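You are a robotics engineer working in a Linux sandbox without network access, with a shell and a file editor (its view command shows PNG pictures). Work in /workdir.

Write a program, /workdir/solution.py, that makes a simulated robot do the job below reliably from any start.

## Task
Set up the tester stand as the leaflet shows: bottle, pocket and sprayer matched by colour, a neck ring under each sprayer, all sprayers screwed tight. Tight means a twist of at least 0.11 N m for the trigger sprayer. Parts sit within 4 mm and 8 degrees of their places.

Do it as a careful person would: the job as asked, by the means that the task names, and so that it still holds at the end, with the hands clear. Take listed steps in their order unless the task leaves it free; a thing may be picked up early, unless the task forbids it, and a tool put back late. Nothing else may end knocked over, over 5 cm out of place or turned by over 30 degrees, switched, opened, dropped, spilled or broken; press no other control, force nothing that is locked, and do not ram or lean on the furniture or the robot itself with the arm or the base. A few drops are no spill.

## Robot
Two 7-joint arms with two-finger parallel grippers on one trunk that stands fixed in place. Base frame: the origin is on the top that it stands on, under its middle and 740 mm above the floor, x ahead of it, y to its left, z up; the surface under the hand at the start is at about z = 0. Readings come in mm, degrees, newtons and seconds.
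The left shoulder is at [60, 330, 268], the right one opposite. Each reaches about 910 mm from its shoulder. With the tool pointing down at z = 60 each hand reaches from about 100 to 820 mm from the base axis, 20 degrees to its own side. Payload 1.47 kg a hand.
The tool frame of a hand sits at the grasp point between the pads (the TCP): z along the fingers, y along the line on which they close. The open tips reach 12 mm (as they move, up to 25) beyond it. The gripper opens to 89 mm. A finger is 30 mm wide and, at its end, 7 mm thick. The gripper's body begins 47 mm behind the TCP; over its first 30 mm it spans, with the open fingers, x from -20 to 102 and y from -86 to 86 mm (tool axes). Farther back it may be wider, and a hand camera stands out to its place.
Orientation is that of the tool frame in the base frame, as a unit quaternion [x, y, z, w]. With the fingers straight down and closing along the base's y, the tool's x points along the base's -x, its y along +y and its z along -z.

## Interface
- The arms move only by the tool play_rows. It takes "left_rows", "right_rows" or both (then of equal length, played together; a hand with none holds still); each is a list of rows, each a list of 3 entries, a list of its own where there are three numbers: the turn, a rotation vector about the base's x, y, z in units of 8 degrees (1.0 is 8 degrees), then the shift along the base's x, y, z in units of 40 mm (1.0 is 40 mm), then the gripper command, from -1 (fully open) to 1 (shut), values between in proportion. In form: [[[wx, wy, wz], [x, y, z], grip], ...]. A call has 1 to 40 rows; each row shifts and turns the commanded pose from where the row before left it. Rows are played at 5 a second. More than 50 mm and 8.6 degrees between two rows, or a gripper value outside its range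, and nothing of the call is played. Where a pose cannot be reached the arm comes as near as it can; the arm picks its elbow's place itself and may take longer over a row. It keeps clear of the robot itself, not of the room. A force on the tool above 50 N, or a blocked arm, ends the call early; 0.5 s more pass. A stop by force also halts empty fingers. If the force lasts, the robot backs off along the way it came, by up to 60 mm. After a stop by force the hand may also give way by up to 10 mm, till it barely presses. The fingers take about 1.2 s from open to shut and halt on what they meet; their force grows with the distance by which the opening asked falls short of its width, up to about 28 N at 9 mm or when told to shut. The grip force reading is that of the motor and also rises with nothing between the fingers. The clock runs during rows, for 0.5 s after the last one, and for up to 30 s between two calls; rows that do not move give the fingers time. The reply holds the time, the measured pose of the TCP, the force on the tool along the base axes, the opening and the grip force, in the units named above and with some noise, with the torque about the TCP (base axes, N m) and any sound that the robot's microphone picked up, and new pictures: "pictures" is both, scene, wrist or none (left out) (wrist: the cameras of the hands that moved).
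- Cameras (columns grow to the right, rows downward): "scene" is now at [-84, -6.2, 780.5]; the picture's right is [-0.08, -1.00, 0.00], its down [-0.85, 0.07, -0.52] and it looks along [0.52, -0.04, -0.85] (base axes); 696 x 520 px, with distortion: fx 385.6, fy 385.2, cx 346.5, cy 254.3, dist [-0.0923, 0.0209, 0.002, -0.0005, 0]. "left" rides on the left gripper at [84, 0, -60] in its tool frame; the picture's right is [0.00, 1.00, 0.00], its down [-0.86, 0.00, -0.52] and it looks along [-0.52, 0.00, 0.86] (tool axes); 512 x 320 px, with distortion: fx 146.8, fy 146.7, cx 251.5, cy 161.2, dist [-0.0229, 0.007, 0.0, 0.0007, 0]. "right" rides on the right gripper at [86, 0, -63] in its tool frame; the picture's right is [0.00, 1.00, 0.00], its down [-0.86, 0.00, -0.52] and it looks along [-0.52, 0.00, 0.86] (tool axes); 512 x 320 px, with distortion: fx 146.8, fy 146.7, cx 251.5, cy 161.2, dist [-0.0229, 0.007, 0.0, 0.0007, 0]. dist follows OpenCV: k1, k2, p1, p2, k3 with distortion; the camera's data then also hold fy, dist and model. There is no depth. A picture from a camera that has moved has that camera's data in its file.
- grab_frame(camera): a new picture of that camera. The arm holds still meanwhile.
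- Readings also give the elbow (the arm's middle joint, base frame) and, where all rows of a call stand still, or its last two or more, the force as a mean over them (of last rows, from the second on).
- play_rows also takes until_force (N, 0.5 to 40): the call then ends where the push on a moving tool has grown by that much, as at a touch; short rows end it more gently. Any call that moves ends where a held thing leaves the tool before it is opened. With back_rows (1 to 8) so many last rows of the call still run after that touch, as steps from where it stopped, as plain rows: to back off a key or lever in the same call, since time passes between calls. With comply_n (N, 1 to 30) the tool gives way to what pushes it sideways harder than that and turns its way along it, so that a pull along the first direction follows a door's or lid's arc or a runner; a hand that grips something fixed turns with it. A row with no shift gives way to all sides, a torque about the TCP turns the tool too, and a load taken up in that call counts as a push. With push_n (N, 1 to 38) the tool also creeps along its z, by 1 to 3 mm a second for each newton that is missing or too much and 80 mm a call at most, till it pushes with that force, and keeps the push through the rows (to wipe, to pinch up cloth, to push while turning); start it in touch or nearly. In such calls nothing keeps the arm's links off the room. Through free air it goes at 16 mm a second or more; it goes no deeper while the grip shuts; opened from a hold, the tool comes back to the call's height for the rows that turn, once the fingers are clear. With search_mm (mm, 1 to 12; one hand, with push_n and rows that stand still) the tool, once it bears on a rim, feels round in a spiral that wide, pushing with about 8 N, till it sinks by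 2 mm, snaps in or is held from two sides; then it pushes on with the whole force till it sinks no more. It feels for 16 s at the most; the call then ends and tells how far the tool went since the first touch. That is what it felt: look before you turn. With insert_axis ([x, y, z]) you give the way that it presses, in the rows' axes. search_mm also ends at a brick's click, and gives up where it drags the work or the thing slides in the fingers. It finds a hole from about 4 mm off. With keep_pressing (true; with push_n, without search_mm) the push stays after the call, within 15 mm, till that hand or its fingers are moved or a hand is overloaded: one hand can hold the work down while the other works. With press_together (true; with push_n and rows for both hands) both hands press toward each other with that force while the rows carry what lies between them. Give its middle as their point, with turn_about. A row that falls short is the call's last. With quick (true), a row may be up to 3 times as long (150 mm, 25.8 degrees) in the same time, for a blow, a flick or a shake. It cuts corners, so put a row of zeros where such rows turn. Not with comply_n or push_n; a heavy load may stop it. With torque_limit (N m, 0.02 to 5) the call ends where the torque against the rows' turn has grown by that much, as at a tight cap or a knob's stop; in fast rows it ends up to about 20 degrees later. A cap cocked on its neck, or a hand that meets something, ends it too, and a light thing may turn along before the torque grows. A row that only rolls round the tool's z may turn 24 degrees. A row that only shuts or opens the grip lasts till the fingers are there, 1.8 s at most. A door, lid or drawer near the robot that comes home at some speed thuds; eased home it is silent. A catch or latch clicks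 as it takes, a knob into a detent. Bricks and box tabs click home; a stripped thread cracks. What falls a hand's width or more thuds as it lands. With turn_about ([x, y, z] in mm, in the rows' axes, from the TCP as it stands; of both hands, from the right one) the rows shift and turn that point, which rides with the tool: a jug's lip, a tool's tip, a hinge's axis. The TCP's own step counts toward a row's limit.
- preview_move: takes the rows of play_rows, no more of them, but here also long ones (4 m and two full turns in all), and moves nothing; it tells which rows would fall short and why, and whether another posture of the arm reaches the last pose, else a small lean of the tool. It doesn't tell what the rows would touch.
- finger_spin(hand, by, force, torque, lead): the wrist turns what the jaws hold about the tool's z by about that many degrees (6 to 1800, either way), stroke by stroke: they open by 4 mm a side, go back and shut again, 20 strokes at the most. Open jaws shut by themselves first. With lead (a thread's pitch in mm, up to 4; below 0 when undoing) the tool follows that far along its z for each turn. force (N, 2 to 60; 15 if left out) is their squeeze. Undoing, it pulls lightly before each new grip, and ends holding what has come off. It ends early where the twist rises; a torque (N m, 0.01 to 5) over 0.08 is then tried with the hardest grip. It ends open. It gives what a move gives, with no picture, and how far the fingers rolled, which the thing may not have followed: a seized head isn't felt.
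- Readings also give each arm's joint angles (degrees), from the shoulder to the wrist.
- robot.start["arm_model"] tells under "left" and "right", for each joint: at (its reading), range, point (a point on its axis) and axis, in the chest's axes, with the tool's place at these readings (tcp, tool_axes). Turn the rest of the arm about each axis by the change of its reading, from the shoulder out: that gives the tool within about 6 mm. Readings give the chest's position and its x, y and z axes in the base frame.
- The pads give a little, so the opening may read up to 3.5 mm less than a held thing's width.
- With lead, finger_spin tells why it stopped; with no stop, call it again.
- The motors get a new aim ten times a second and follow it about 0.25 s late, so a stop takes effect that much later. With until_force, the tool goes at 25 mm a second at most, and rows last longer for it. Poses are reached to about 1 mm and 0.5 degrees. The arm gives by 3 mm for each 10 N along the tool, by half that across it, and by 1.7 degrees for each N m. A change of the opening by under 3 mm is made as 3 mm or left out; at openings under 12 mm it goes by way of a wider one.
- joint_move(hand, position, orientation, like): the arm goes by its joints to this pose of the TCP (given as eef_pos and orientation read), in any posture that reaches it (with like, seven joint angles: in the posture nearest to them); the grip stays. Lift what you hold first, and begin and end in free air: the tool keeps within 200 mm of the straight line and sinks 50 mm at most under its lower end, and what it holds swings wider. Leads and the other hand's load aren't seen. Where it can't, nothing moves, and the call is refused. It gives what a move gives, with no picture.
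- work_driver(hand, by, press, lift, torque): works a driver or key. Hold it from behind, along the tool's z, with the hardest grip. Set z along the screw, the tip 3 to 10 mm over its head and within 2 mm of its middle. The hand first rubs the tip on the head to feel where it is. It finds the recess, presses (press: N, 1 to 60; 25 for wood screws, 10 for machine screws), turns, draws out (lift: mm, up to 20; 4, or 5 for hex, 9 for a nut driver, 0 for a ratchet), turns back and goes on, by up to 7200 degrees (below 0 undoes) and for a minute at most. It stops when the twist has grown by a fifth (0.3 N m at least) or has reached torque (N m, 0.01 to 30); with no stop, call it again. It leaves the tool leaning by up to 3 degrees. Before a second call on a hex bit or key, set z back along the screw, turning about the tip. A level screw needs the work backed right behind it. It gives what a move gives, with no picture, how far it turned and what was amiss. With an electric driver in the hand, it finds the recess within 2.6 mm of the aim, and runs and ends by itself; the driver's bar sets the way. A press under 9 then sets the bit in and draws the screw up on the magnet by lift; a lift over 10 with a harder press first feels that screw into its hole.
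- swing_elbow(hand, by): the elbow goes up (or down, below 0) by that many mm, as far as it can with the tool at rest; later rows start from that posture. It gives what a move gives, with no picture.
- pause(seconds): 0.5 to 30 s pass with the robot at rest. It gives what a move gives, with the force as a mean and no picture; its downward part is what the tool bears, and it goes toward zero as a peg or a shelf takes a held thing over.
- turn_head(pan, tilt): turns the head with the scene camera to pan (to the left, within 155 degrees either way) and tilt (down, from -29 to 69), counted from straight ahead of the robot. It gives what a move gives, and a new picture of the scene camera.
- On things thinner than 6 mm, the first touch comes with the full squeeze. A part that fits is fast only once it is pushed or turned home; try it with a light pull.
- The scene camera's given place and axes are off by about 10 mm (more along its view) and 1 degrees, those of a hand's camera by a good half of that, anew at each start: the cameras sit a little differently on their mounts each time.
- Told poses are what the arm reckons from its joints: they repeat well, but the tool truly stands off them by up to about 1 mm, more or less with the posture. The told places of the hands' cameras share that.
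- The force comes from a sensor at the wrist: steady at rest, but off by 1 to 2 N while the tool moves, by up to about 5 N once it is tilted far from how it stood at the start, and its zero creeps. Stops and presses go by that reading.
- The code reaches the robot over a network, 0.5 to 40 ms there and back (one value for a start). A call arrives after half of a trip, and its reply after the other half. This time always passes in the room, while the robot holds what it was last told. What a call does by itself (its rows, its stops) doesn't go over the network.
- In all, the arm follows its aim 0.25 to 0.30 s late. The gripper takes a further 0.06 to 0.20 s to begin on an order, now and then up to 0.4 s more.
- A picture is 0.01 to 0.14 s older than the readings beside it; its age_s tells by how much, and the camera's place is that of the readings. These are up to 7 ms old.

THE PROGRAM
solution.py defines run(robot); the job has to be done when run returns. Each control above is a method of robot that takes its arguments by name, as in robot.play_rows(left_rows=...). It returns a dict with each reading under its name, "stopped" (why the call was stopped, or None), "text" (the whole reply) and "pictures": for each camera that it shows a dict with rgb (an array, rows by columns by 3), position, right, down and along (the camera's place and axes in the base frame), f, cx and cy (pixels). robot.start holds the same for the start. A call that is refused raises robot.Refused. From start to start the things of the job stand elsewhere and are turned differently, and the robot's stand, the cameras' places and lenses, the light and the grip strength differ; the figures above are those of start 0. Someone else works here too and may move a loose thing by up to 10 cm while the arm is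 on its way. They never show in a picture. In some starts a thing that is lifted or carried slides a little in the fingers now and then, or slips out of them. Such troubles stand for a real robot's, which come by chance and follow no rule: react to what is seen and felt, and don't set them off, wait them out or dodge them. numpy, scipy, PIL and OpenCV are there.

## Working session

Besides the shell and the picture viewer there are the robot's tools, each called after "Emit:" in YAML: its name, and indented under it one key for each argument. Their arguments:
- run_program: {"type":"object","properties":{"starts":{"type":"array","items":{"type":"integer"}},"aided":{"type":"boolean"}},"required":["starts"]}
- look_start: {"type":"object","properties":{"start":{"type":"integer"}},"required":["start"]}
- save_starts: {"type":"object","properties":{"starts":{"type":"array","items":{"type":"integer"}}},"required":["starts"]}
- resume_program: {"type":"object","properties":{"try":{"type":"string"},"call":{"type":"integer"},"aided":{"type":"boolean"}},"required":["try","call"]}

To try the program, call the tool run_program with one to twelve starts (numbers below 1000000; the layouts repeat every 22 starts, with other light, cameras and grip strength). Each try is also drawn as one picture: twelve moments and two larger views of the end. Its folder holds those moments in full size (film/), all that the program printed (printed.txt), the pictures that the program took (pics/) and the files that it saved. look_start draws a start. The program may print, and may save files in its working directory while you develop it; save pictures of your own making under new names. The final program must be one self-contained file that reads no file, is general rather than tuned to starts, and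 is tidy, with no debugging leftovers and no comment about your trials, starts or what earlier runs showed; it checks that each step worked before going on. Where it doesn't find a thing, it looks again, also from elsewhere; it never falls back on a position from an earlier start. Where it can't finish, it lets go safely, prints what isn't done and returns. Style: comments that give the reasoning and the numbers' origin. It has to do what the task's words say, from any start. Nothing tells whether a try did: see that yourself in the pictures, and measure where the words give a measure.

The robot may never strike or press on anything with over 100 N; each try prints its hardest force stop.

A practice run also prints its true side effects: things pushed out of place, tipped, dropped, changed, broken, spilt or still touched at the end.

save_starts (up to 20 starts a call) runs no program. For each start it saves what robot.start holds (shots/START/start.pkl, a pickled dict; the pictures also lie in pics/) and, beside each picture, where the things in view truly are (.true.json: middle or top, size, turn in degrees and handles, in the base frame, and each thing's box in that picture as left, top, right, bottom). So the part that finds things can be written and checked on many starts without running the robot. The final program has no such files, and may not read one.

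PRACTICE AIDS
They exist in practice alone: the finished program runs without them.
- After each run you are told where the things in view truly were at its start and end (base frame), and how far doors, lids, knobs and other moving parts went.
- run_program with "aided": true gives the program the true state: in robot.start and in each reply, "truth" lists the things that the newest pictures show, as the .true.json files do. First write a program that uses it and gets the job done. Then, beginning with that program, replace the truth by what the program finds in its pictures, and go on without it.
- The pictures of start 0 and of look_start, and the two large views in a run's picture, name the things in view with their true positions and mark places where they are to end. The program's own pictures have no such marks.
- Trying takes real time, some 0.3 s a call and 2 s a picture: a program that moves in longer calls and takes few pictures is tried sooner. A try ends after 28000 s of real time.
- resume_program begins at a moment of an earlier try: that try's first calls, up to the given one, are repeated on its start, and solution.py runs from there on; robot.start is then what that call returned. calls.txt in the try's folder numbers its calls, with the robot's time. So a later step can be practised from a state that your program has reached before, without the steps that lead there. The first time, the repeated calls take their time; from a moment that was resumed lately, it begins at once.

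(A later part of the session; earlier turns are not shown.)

View /tmp/a.png

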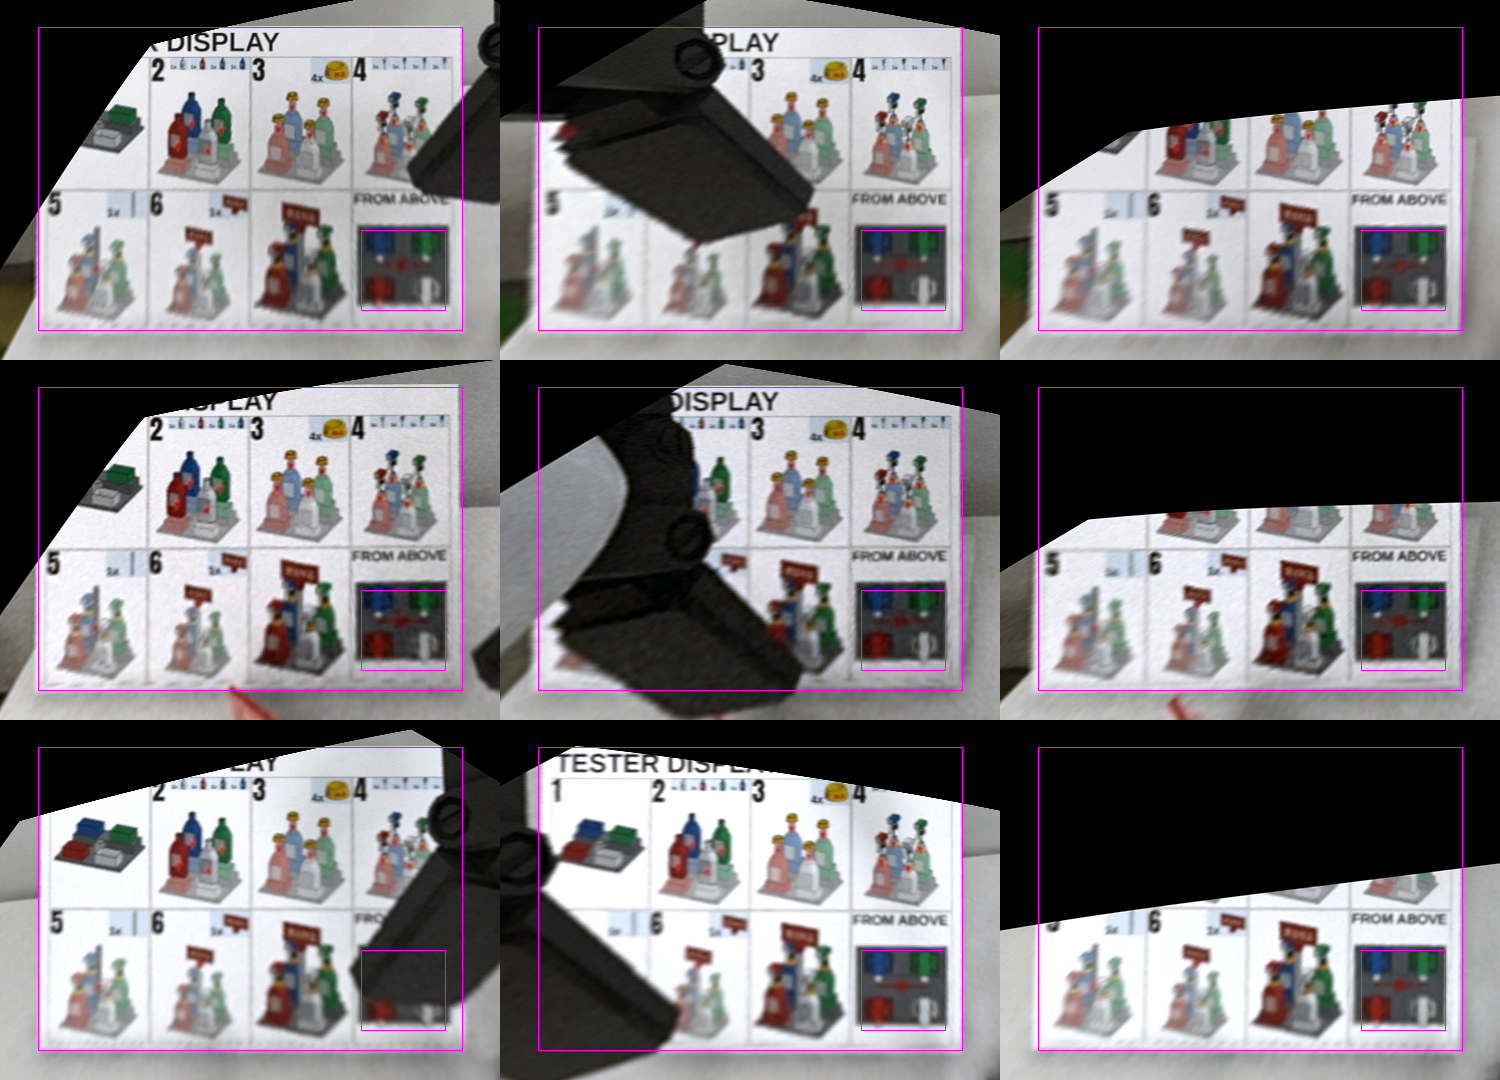

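```bash
cd /workdir/dev; cat old/lib0.py old/e4.py old/e5.py old/e6.py old/e7.py; ls ../runs; tail -30 ../runs/007*/printed.txt | cut -c1-260
```

```text
import numpy as np, cv2, pickle, math
from scipy.spatial.transform import Rotation as Rot

def unit(v):
    v=np.asarray(v,float); return v/np.linalg.norm(v)
def Rz(d): return Rot.from_euler('z',d,degrees=True).as_matrix()
def Ry(d): return Rot.from_euler('y',d,degrees=True).as_matrix()
def Rx(d): return Rot.from_euler('x',d,degrees=True).as_matrix()
DOWN=np.diag([-1.,1.,-1.])
class Bot:
    def __init__(s,robot):
        s.r=robot; s.last=robot.start; s.grip={'left':-1.,'right':-1.}
        s.n=0; s.log=[]
    def pose(s,h):
        return np.array(s.last[h+'_eef_pos'],float), Rot.from_quat(s.last[h+'_orientation']).as_matrix()
    def call(s,name,**k):
        r=getattr(s.r,name)(**k)
        if 'left_eef_pos' in r: s.last=r
        return r
    def show(s,h,tag=''):
        r=s.last
        print(tag,'t',r['time'],h,r[h+'_eef_pos'],r[h+'_orientation'],'F',r[h+'_ft_force'],'T',r[h+'_torque'],'w',r[h+'_grip_width'],r[h+'_grasp_force'],'q',r[h+'_joint angles'],'stop',r['stopped'])
    def rows(s,h,p,R=None,step=35.,astep=7.,start=None):
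        p0,R0=start or s.pose(h)
        if R is None: R=R0
        d=np.asarray(p,float)-p0; w=Rot.from_matrix(R@R0.T).as_rotvec(degrees=True)
        n=max(1,math.ceil(max(np.linalg.norm(d)/step,np.linalg.norm(w)/astep)))
        return [[list(w/n/8),list(d/n/40),s.grip[h]] for _ in range(n)]
    def go(s,h,p,R=None,step=35.,astep=7.,**k):
        rows=s.rows(h,p,R,step,astep)
        while rows:
            r=s.call('play_rows',**{h+'_rows':rows[:40]},**k); rows=rows[40:]
            if r['stopped']: break
        return r
    def setgrip(s,h,g,n=2):
        s.grip[h]=float(g)
        return s.call('play_rows',**{h+'_rows':[[[0,0,0],[0,0,0],float(g)]]*n})
    def snap(s,cam,tag=''):
        r=s.r.grab_frame(camera=cam)
        pic=r['pictures'][cam]
        pickle.dump(dict(pic=pic,last={k:v for k,v in s.last.items() if k!='pictures'},truth=r.get('truth')),open(f'snap{s.n:03d}_{cam}_{tag}.pkl','wb'))
        s.n+=1
        return pic
    def look(s,h,target,dist,az,el,**k):
        "camera looks at target from dist, along azimuth az, pitched down by el"
        R=Rz(az)@Ry(-(58.8-el))@DOWN
        along=R@np.array([-0.518,0,0.855])
        c=np.asarray(target,float)-dist*along
        return s.go(h,c-R@np.array([84,0,-60.]),R,**k)
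    def spin(s,h,deg,step=20):
        n=max(1,math.ceil(abs(deg)/step))
        return s.call('play_rows',**{h+'_rows':[[[0,0,deg/n/8],[0,0,0],s.grip[h]]]*n+[[[0,0,0],[0,0,0],s.grip[h]]]})
    def settle(s): s.call('pause',seconds=0.5)
    def truth(s,name):
        print('   truth',[(t['centre'],t['yaw'],t['tilt']) for t in s.last.get('truth',[]) if name in t['name']])
    def jm(s,h,p,R,like=None):
        k={} if like is None else dict(like=list(map(float,like)))
        r=s.call('joint_move',hand=h,position=list(map(float,p)),orientation=list(Rot.from_matrix(R).as_quat()),**k); s.show(h,'jm'); return r
    def brief(s,h,tag=''):
        r=s.last; p,R=s.pose(h); yaw=np.degrees(np.arctan2(-R[1,0],-R[0,0]))
        tr=[(t['centre'],t['yaw'],t['tilt']) for t in r.get('truth',[]) if t['name'] in s.watch and np.hypot(*(np.array(t['centre'][:2])-p[:2]))<s.near]
        print(tag,r['time'],p,'yaw %.1f'%yaw,'F',r[h+'_ft_force'],'T',r[h+'_torque'],'w',r[h+'_grip_width'],'q7',r[h+'_joint angles'][6],tr,(r['stopped'] or '')[:150],r.get('sound',''))
    watch=('trigger sprayer','spray bottle'); near=40
def run(robot):
    b=Bot(robot); b.grip['left']=1
    b.go('left',[459.2,-6.4,380],Rz(90.85)@DOWN)
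    b.go('left',[459.2,-6.4,232])
    b.go('left',[459.2,-6.4,170],until_force=6); b.show('left')
    b.setgrip('left',-0.2)
    b.go('left',[459.2,-6.4,330])
    b.go('left',[400,400,400])
    # sprayer views
    b.go('right',[400,-400,330],Rz(-20)@DOWN)
    b.look('right',[405,-430,15],200,-90,75); b.settle(); b.show('right'); b.snap('right','red')
    b.go('right',[400,-430,300])
    b.look('right',[385,-430,15],170,-20,65); b.settle(); b.show('right'); b.snap('right','red')
    b.go('right',[380,-430,300])
    b.go('right',[400,-450,300],Rz(-180)@DOWN) if 0 else None
    b.go('right',[430,-300,330],Rz(-90)@DOWN)
    b.look('right',[425,-220,155],170,-90,40); b.settle(); b.show('right'); b.snap('right','rack')
    b.go('right',[430,-300,330],Rz(-90)@DOWN)
    b.go('right',[430,-300,330],Rz(-180)@DOWN)
    b.look('right',[425,-250,155],170,-180,40); b.settle(); b.show('right'); b.snap('right','rack')
    b.go('right',[430,-300,330],Rz(-180)@DOWN)
    b.go('right',[430,-400,330],Rz(-270)@DOWN)
    b.look('right',[425,-280,150],150,-270,25); b.settle(); b.show('right'); b.snap('right','rack')
    b.go('right',[430,-350,330],Rz(-270)@DOWN)
    b.go('right',[430,-300,330],Rz(-140)@DOWN)
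    # ring
    b.go('right',[234,-126,250],Rz(-20)@DOWN); b.setgrip('right',-0.35)
    b.go('right',[234,-126,60])
    b.go('right',[234,-126,26],until_force=6); b.show('right')
    b.setgrip('right',0.3,3); b.show('right')
    b.go('right',[234,-126,300])
    b.go('right',[459.2,-7.5,300]);b.go('right',[459.2,-7.5,230]); b.settle(); b.snap('right','ringabove');b.settle(); b.truth('ring')
    b.go('right',[459.2,-7.5,170],until_force=4); b.show('right'); b.snap('right','ringon'); b.settle(); b.truth('ring')
    b.setgrip('right',-0.3); b.go('right',[459.2,-7.5,280]); b.snap('right','ringout'); b.settle(); b.truth('ring')
    # sprayer
    b.go('right',[430,-280,280],DOWN); b.go('right',[430,-280,215])
    b.go('right',[430,-280,176],until_force=6); b.show('right')
    b.setgrip('right',1,3); b.show('right')
    b.go('right',[430,-280,390],step=25); b.settle(); b.snap('right','sprheld'); b.settle(); b.truth('sprayer')
    b.go('right',[459.2,-7.5,390]); b.settle(); b.snap('right','sprabove')
    b.jm('left',[459,300,330],Rz(-90)@Ry(-58.8)@DOWN)
    b.look('left',[459,-7.5,215],260,-90,10); b.settle(); b.show('left'); b.snap('left','spr'); b.settle(); b.truth('sprayer')
    b.go('right',[459.2,-7.5,270],until_force=4); b.show('right'); b.snap('left','spr')
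    b.go('right',[459.2,-7.5,200],step=5,until_force=4); b.show('right'); b.snap('left','spr'); b.settle(); b.truth('sprayer');b.truth('bottle')
def run(robot):
    b=Bot(robot); b.grip['right']=1
    b.go('left',[458,300,350]); b.snap('right')
    Z=[[0,0,0],[0,0,0],1]
    def turn(total,n):
        for i in range(n):
            r=b.call('play_rows',right_rows=[[[0,0,-total/n/3/8],[0,0,0],1]]*3,push_n=5,torque_limit=0.15); b.brief('right')
            if r['stopped']: print(r['text']); return True
    r=b.call('play_rows',right_rows=[Z]*5,push_n=5); b.brief('right'); print([l for l in r['text'].split('\n') if not l.startswith(('left','right_','chest'))])
    for k in range(5):
        if turn(180,6): break
        b.setgrip('right',-0.1); b.brief('right','open')
        p,R=b.pose('right'); b.go('right',p+[0,0,35]); b.spin('right',180); p2,R2=b.pose('right'); b.go('right',[459.2,-7.5,p[2]]); b.setgrip('right',1); b.brief('right','shut')
    b.settle(); b.brief('right'); b.snap('right')
def run(robot):
    b=Bot(robot); b.grip['right']=1
    def turn(total,n,lim=0.2):
        for i in range(n):
            r=b.call('play_rows',right_rows=[[[0,0,-total/n/3/8],[0,0,0],1]]*3,push_n=4,torque_limit=lim); b.brief('right')
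            if r['stopped']: print(r['stopped']); return True
    turn(150,5); turn(60,15)
    b.settle(); b.brief('right'); b.snap('right')
    b.setgrip('right',-0.1); b.brief('right','open')
def screw(b,h,x,y,first):
    def turn(total,lim=0.09):
        n=math.ceil(total/10)
        r=b.call('play_rows',**{h+'_rows':[[[0,0,-total/n/8],[0,0,0],1]]*n},push_n=4,torque_limit=lim); b.brief(h)
        return r['stopped']
    for k in range(8):
        if turn(180): break
        b.setgrip(h,-0.1)
        p,R=b.pose(h); b.go(h,p+[0,0,35]); b.spin(h,180); b.go(h,[x,y,p[2]]); b.setgrip(h,1)
    for k in range(5):
        r=b.call('play_rows',**{h+'_rows':[[[0,0,-1/8],[0,0,0],1]]*4}); b.brief(h)
def run(robot):
    b=Bot(robot); b.grip['right']=1
    b.spin('right',-70); b.snap('right')
    b.go('right',[459.2,-7.5,270],until_force=4)
    b.go('right',[459.2,-7.5,200],step=5,until_force=4); b.brief('right')
    r=b.call('play_rows',right_rows=[[[0,0,0],[0,0,0],1]]*5,push_n=5); b.brief('right')
    screw(b,'right',459,-7.5,0)
003_start2
004_start0
005_start20
006_start20
007_start20
008_start20
009_start20
010_start20
011_start0
011_start11
012_start0
012_start11
012_start12
012_start15
012_start2
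012_start4
012_start6
012_start9
 t 114.3 left [459.0, -7.0, 189.3] [0.713, -0.701, 0.003, 0.003] F [-0.1, -0.9, 0.8] T [-0.16, 0.0, 0.01] w 22.7 27.9 q [98.3, 25.4, -66.6, 107.9, 26.5, 63.7, -67.5] stop stopped in row 2 (left hand): the force on the tool changed by as much as was asked; the 
 t 125.6 right [405.4, -441.4, 127.2] [0.699, 0.702, 0.097, -0.101] F [-0.3, -0.3, -0.2] T [0.05, -0.03, 0.01] w 88.8 0.0 q [61.1, -53.8, -80.9, 139.1, -41.7, 65.2, -79.9] stop None
 t 131.1 right [389.9, -432.2, 99.5] [0.175, 0.983, 0.011, -0.054] F [-0.1, -0.2, 0.0] T [0.04, -0.01, 0.03] w 88.8 0.2 q [70.2, -63.8, -80.4, 141.2, -61.0, 79.4, -130.3] stop None
 t 138.2 right [425.2, -189.2, 234.0] [0.696, 0.699, -0.115, 0.115] F [0.3, -0.3, -0.1] T [0.03, 0.05, 0.01] w 88.8 0.0 q [69.0, -10.1, -36.4, 124.1, -22.3, 75.9, -49.1] stop None
 t 147.0 right [455.7, -249.9, 234.6] [0.987, 0.0, -0.162, -0.001] F [0.4, 0.0, -0.1] T [0.01, 0.06, 0.03] w 88.8 0.0 q [44.3, 2.8, -35.4, 111.3, 4.5, 84.9, 7.5] stop None
 t 154.1 right [425.5, -312.9, 209.8] [-0.676, 0.678, 0.205, 0.205] F [0.0, -0.7, -0.2] T [0.11, 0.0, 0.03] w 88.8 0.1 q [30.5, -18.4, -43.3, 138.1, 22.9, 64.1, 67.9] stop None
 t 169.3 right [233.8, -125.7, 26.3] [0.172, 0.985, -0.003, 0.0] F [0.2, -0.2, 0.0] T [0.03, 0.04, 0.03] w 59.9 0.0 q [95.7, -15.4, -54.8, 168.1, -31.8, 24.6, -88.8] stop None
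 t 171.1 right [233.7, -125.8, 26.3] [0.172, 0.985, -0.003, 0.0] F [0.2, -0.4, 0.0] T [0.06, 0.04, 0.02] w 39.2 20.3 q [95.7, -15.5, -54.7, 168.1, -31.8, 24.6, -88.8] stop None
   truth [([460.0, -8.0, 212.0], 44.0, 1), ([253.0, -256.0, 9.0], 77.0, 0), ([322.0, -137.0, 9.0], -58.0, 0), ([146.0, -267.0, 9.0], -51.0, 0)]
 t 181.7 right [459.3, -7.6, 191.1] [0.172, 0.985, -0.003, 0.0] F [0.4, -0.2, 0.2] T [0.03, 0.07, 0.02] w 38.4 16.1 q [94.4, 19.9, -61.5, 109.8, 19.6, 62.2, -135.3] stop stopped in row 2 (right hand): the force on the tool changed by as much as was asked; the 
   truth [([460.0, -8.0, 173.0], 44.0, 0), ([253.0, -256.0, 9.0], 77.0, 0), ([322.0, -137.0, 9.0], -58.0, 0), ([146.0, -267.0, 9.0], -51.0, 0)]
   truth [([460.0, -8.0, 173.0], 44.0, 0), ([253.0, -256.0, 9.0], 77.0, 0), ([322.0, -137.0, 9.0], -58.0, 0), ([146.0, -267.0, 9.0], -51.0, 0)]
 t 191.7 right [430.1, -280.7, 176.2] [-0.001, 1.0, 0.001, 0.0] F [-0.1, 0.0, -0.1] T [0.0, -0.01, 0.02] w 57.7 0.0 q [81.4, -40.6, -66.2, 138.6, -40.4, 66.7, -139.9] stop None
 t 193.7 right [430.1, -280.7, 176.1] [-0.001, 1.0, 0.0, 0.0] F [-0.1, -0.3, 0.0] T [0.02, -0.01, 0.03] w 26.0 28.2 q [81.4, -40.6, -66.2, 138.6, -40.4, 66.7, -139.9] stop None
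   truth [([422.0, -279.0, 310.0], -90.0, 0), ([449.0, -116.0, 18.0], 163.0, 94), ([415.0, -424.0, 15.0], -131.0, 90), ([422.0, -220.0, 96.0], -90.0, 0)]
jm t 204.4 left [459.7, 300.2, 330.3] [0.615, 0.616, -0.348, 0.348] F [-0.1, 0.0, 0.2] T [0.08, -0.04, 0.03] w 54.0 0.0 q [-25.6, -4.7, 0.2, 119.0, 51.3, 97.0, 56.2] stop None
 t 207.0 left [458.2, 148.0, 283.9] [0.644, 0.645, -0.29, 0.292] F [-0.1, -0.2, 0.2] T [0.1, -0.03, 0.01] w 54.0 0.1 q [-13.9, -12.5, 15.1, 130.8, 55.8, 72.0, 67.3] stop None
   truth [([452.0, -7.0, 309.0], -90.0, 0), ([449.0, -116.0, 18.0], 163.0, 94), ([415.0, -424.0, 15.0], -131.0, 90), ([422.0, -220.0, 96.0], -90.0, 0)]
 t 213.4 right [458.7, -7.5, 268.9] [-0.001, 1.0, 0.0, 0.0] F [-0.2, 0.0, -0.2] T [-0.01, -0.03, 0.02] w 26.0 27.7 q [97.6, 14.8, -65.4, 101.5, 14.1, 72.7, -151.4] stop None
 t 215.3 right [459.1, -8.3, 247.4] [-0.001, 1.0, 0.0, 0.0] F [-0.1, -0.2, 0.8] T [0.01, 0.08, 0.01] w 26.0 27.8 q [97.9, 16.3, -65.8, 104.2, 15.9, 69.7, -152.7] stop stopped in row 6 (right hand): the force on the tool changed by as much as was asked; the com
   truth [([451.0, -7.0, 167.0], -90.0, 0), ([449.0, -116.0, 18.0], 163.0, 94), ([415.0, -424.0, 15.0], -131.0, 90), ([422.0, -220.0, 96.0], -90.0, 0)]
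   truth [([403.0, 251.0, 80.0], 62.0, 0), ([459.0, -7.0, 118.0], 89.0, 0), ([326.0, 266.0, 80.0], -100.0, 0), ([310.0, 386.0, 80.0], 47.0, 0)]
```

```bash
cd /workdir/runs; cat 008*/printed.txt | cut -c1-175 | sed -n '1,12p'; echo; cat 009*/printed.txt | cut -c1-200 | tail -22; echo;  cat 010*/printed.txt | cut -c1-330 | tail -18
```

```text
 220.4 [459.4  -7.6 245.8] yaw 0.0 F [-1.9, -1.5, 5.6] T [-0.01, 0.13, 0.02] w 26.0 q7 -152.6 [([459.0, -7.0, 118.0], 91.0, 0), ([451.0, -7.0, 167.0], -90.0, 0)]  
['time: 220.4', "right joints allow a turn about the tool's z of: [360.0, -20.0]", 'head pan, tilt: [7.1, 62.7]']
 221.6 [459.6  -7.7 245.7] yaw -29.8 F [-1.8, -2.3, 6.5] T [-0.04, 0.19, 0.05] w 26.0 q7 -124.3 [([459.0, -7.0, 118.0], 90.0, 0), ([452.0, -3.0, 167.0], -120.0, 0)]  
 222.8 [459.8  -8.  245.4] yaw -60.1 F [-1.6, -1.3, 5.7] T [-0.03, 0.08, 0.05] w 26.0 q7 -96.1 [([459.0, -7.0, 118.0], 89.0, 0), ([455.0, 0.0, 166.0], -150.0, 0)]  
 223.9 [458.8  -7.2 245.2] yaw -90.0 F [-1.5, -1.3, 4.2] T [-0.1, 0.16, 0.05] w 26.0 q7 -68.5 [([459.0, -7.0, 118.0], 89.0, 0), ([459.0, 1.0, 166.0], -180.0, 0)]  
 225.1 [459.1  -7.6 245. ] yaw -119.7 F [-1.0, -0.4, 3.3] T [0.04, 0.12, 0.05] w 26.0 q7 -42.0 [([459.0, -7.0, 118.0], 89.0, 0), ([463.0, 0.0, 166.0], 150.0, 0)]  
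 226.3 [458.8  -7.3 244.7] yaw -150.0 F [-1.6, -1.4, 3.9] T [-0.05, 0.23, 0.04] w 26.0 q7 -15.0 [([459.0, -7.0, 118.0], 89.0, 0), ([466.0, -3.0, 166.0], 120.0, 0)]  
 227.5 [459.2  -7.9 244.5] yaw -179.8 F [-1.0, 0.0, 3.8] T [-0.07, 0.15, 0.05] w 26.0 q7 11.5 [([459.0, -7.0, 118.0], 89.0, 0), ([467.0, -7.0, 165.0], 90.0, 0)]  
open 229.4 [459.1  -8.  244.4] yaw -179.8 F [0.1, -0.2, -0.1] T [0.02, 0.01, 0.02] w 48.7 q7 11.5 [([458.0, -7.0, 118.0], 89.0, 0), ([466.0, -7.0, 165.0], 90.0, 0)]  
shut 235.2 [459.9  -7.9 245.3] yaw -0.0 F [-0.2, 0.0, -0.2] T [0.0, -0.02, 0.02] w 26.0 q7 -149.8 [([458.0, -8.0, 118.0], 89.0, 0), ([466.0, -8.0, 165.0], 90.0, 0)]  
 236.4 [460.1  -8.2 245.1] yaw -29.9 F [-1.4, -0.7, 5.5] T [-0.13, 0.03, 0.05] w 26.0 q7 -120.8 [([459.0, -7.0, 118.0], 88.0, 0), ([466.0, -11.0, 165.0], 60.0, 0)]  
 237.6 [460.   -8.2 244.9] yaw -59.8 F [-0.8, -1.4, 4.3] T [-0.1, 0.1, 0.04] w 26.0 q7 -91.9 [([459.0, -7.0, 118.0], 88.0, 0), ([463.0, -14.0, 165.0], 30.0, 0)]  

 295.4 [459.3  -8.  237.6] yaw -30.0 F [-2.0, -1.6, 4.8] T [-0.02, 0.04, 0.05] w 26.0 q7 -114.3 [([458.0, -8.0, 118.0], 87.0, 0), ([465.0, -11.0, 159.0], 60.0, 0)]  
 296.5 [459.4  -8.2 237.5] yaw -59.9 F [-1.5, -1.4, 4.8] T [-0.09, 0.08, 0.05] w 26.0 q7 -84.6 [([458.0, -8.0, 118.0], 87.0, 0), ([463.0, -14.0, 159.0], 30.0, 0)]  
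 297.7 [459.1  -8.4 237.2] yaw -90.0 F [-0.5, -0.5, 3.0] T [-0.03, -0.03, 0.05] w 26.0 q7 -54.5 [([458.0, -8.0, 118.0], 87.0, 0), ([458.0, -16.0, 159.0], 0.0, 0)]  
 298.8 [459.   -8.3 237. ] yaw -119.8 F [-2.0, -1.3, 3.6] T [-0.04, 0.18, 0.05] w 26.0 q7 -24.7 [([458.0, -8.0, 118.0], 87.0, 0), ([455.0, -14.0, 158.0], -30.0, 0)]  
 300.0 [458.6  -8.1 236.7] yaw -149.9 F [-1.7, -0.9, 3.8] T [-0.07, 0.26, 0.05] w 26.0 q7 5.3 [([458.0, -8.0, 118.0], 87.0, 0), ([452.0, -12.0, 158.0], -60.0, 0)]  
 301.1 [458.7  -8.1 236.7] yaw -154.1 F [-1.9, -1.0, 3.2] T [-0.02, 0.19, 0.04] w 26.0 q7 9.4 [([458.0, -8.0, 118.0], 87.0, 0), ([451.0, -11.0, 158.0], -64.0, 0)]  
 302.3 [458.9  -8.  236.7] yaw -157.9 F [-1.5, -1.3, 4.9] T [-0.01, 0.1, 0.07] w 26.0 q7 13.0 [([458.0, -8.0, 118.0], 87.0, 0), ([451.0, -11.0, 158.0], -68.0, 0)]  
 303.4 [458.8  -8.  236.6] yaw -161.9 F [-1.1, -1.1, 4.6] T [-0.06, 0.16, 0.1] w 26.0 q7 17.0 [([458.0, -8.0, 118.0], 87.0, 0), ([451.0, -10.0, 158.0], -72.0, 0)]  
 304.6 [458.6  -7.9 236.6] yaw -165.8 F [-2.1, -1.1, 4.7] T [-0.09, 0.03, 0.13] w 26.0 q7 21.0 [([458.0, -8.0, 118.0], 87.0, 0), ([451.0, -10.0, 158.0], -76.0, 0)]  
 305.7 [458.6  -7.7 236.6] yaw -169.7 F [-2.8, -2.0, 5.2] T [-0.08, 0.14, 0.16] w 26.0 q7 24.9 [([458.0, -8.0, 118.0], 87.0, 0), ([451.0, -9.0, 158.0], -80.0, 0)]  
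 306.9 [458.6  -7.2 236.6] yaw -173.7 F [-1.2, -0.8, 3.4] T [-0.04, 0.04, 0.19] w 26.0 q7 29.0 [([458.0, -7.0, 118.0], 87.0, 0), ([450.0, -8.0, 158.0], -84.0, 0)]  
 308.0 [458.6  -7.4 236.6] yaw -177.7 F [-1.3, -1.2, 3.2] T [0.0, 0.03, 0.23] w 26.0 q7 32.9 [([458.0, -8.0, 118.0], 87.0, 0), ([450.0, -8.0, 158.0], -88.0, 0)]  
 309.2 [458.5  -7.3 236.6] yaw 178.5 F [-1.3, -0.9, 3.2] T [-0.04, 0.04, 0.22] w 26.0 q7 36.7 [([458.0, -8.0, 118.0], 87.0, 0), ([450.0, -7.0, 158.0], -91.0, 0)]  
 310.4 [458.5  -7.5 236.5] yaw 175.9 F [-0.2, -0.2, 0.2] T [-0.01, -0.03, 0.02] w 26.0 q7 39.3 [([458.0, -8.0, 118.0], 87.0, 0), ([450.0, -7.0, 158.0], -94.0, 0)] stopped in row 3 (right hand): the to
stopped in row 3 (right hand): the torque grew by the amount asked; the commanded pose is now the measured one
 311.4 [458.5  -7.2 236.5] yaw 176.0 F [0.0, -0.3, 0.1] T [-0.03, -0.01, 0.02] w 26.0 q7 39.3 [([458.0, -8.0, 118.0], 87.0, 0), ([450.0, -7.0, 158.0], -93.0, 0)]  
open 312.8 [458.4  -7.3 236.5] yaw 176.0 F [-0.1, 0.0, -0.1] T [-0.01, -0.02, 0.03] w 48.7 q7 39.2 [([458.0, -8.0, 118.0], 87.0, 0), ([450.0, -7.0, 158.0], -94.0, 0)]  

 209.4 [458.6  -7.9 245.7] yaw -69.6 F [-0.5, -0.5, 1.0] T [0.05, 0.06, 0.01] w 26.0 q7 -90.1 [([458.0, -8.0, 118.0], 92.0, 0), ([456.0, 0.0, 167.0], -160.0, 0)] stopped in row 7 (right hand): the force on the tool changed by as much as was asked; the commanded pose now lies on the row's line, as far along as t 
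 211.0 [458.9  -7.9 245.6] yaw -69.8 F [-1.2, -0.6, 4.5] T [0.0, 0.14, 0.0] w 26.0 q7 -90.1 [([459.0, -7.0, 118.0], 92.0, 0), ([456.0, 0.0, 167.0], -160.0, 0)]  
 215.9 [458.7  -7.4 244. ] yaw 110.0 F [-0.4, -0.5, 2.0] T [0.02, 0.02, 0.04] w 26.0 q7 73.6 [([459.0, -7.0, 118.0], 89.0, 0), ([461.0, -15.0, 165.0], 20.0, 0)]  
 228.6 [458.8  -7.7 241.2] yaw 110.1 F [-2.0, -1.2, 2.8] T [0.04, 0.31, 0.04] w 26.0 q7 76.9 [([458.0, -7.0, 118.0], 88.0, 0), ([456.0, 0.0, 164.0], -160.0, 0)]  
 239.9 [459.1  -7.7 237.6] yaw 110.1 F [-0.8, -0.2, 2.3] T [-0.03, -0.01, 0.03] w 26.0 q7 81.5 [([458.0, -8.0, 118.0], 87.0, 0), ([461.0, -15.0, 162.0], 20.0, 0)]  
 253.0 [458.9  -7.9 234.8] yaw 109.8 F [-0.9, -1.6, 2.6] T [-0.1, 0.02, 0.02] w 25.5 q7 87.3 [([458.0, -7.0, 118.0], 87.0, 0), ([456.0, 0.0, 161.0], -160.0, 0)]  
 264.5 [458.6  -7.9 232.4] yaw 110.0 F [-0.2, -1.5, 2.5] T [0.01, 0.02, 0.04] w 26.0 q7 94.3 [([458.0, -7.0, 118.0], 87.0, 0), ([461.0, -15.0, 159.0], 20.0, 0)]  
 276.6 [458.4  -8.1 229.6] yaw 120.5 F [-0.3, -0.5, 0.5] T [0.02, -0.01, -0.12] w 25.5 q7 88.1 [([458.0, -8.0, 118.0], 93.0, 0), ([454.0, -1.0, 158.0], -149.0, 0)] stopped in row 18 (right hand): the torque grew by the amount asked; the commanded pose is now the measured one 
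 278.0 [458.8  -7.8 229.7] yaw 116.7 F [0.1, -0.6, -0.4] T [0.06, 0.04, 0.03] w 25.5 q7 91.5 [([458.0, -7.0, 118.0], 90.0, 0), ([455.0, 0.0, 158.0], -153.0, 0)]  
 279.3 [458.8  -7.9 229.7] yaw 113.1 F [-0.5, -0.3, 0.0] T [-0.01, -0.04, 0.2] w 25.5 q7 94.9 [([458.0, -8.0, 118.0], 87.0, 0), ([455.0, 0.0, 158.0], -157.0, 0)]  
 280.7 [458.5  -7.9 229.6] yaw 109.3 F [-0.1, -0.2, -0.1] T [0.0, -0.02, 0.22] w 25.5 q7 98.7 [([458.0, -8.0, 118.0], 86.0, 0), ([456.0, 0.0, 158.0], -160.0, 0)]  
 282.1 [458.9  -7.8 229.6] yaw 105.0 F [-1.1, -1.1, 0.2] T [0.09, 0.09, 0.21] w 25.5 q7 102.6 [([458.0, -8.0, 118.0], 86.0, 0), ([456.0, 0.0, 158.0], -165.0, 0)]  
 284.2 [459.2  -7.7 229.6] yaw 102.7 F [-1.5, 0.0, -0.2] T [0.16, 0.13, 0.98] w 26.3 q7 104.7 [([458.0, -8.0, 118.0], 86.0, 0), ([457.0, 0.0, 158.0], -166.0, 0)]  
```

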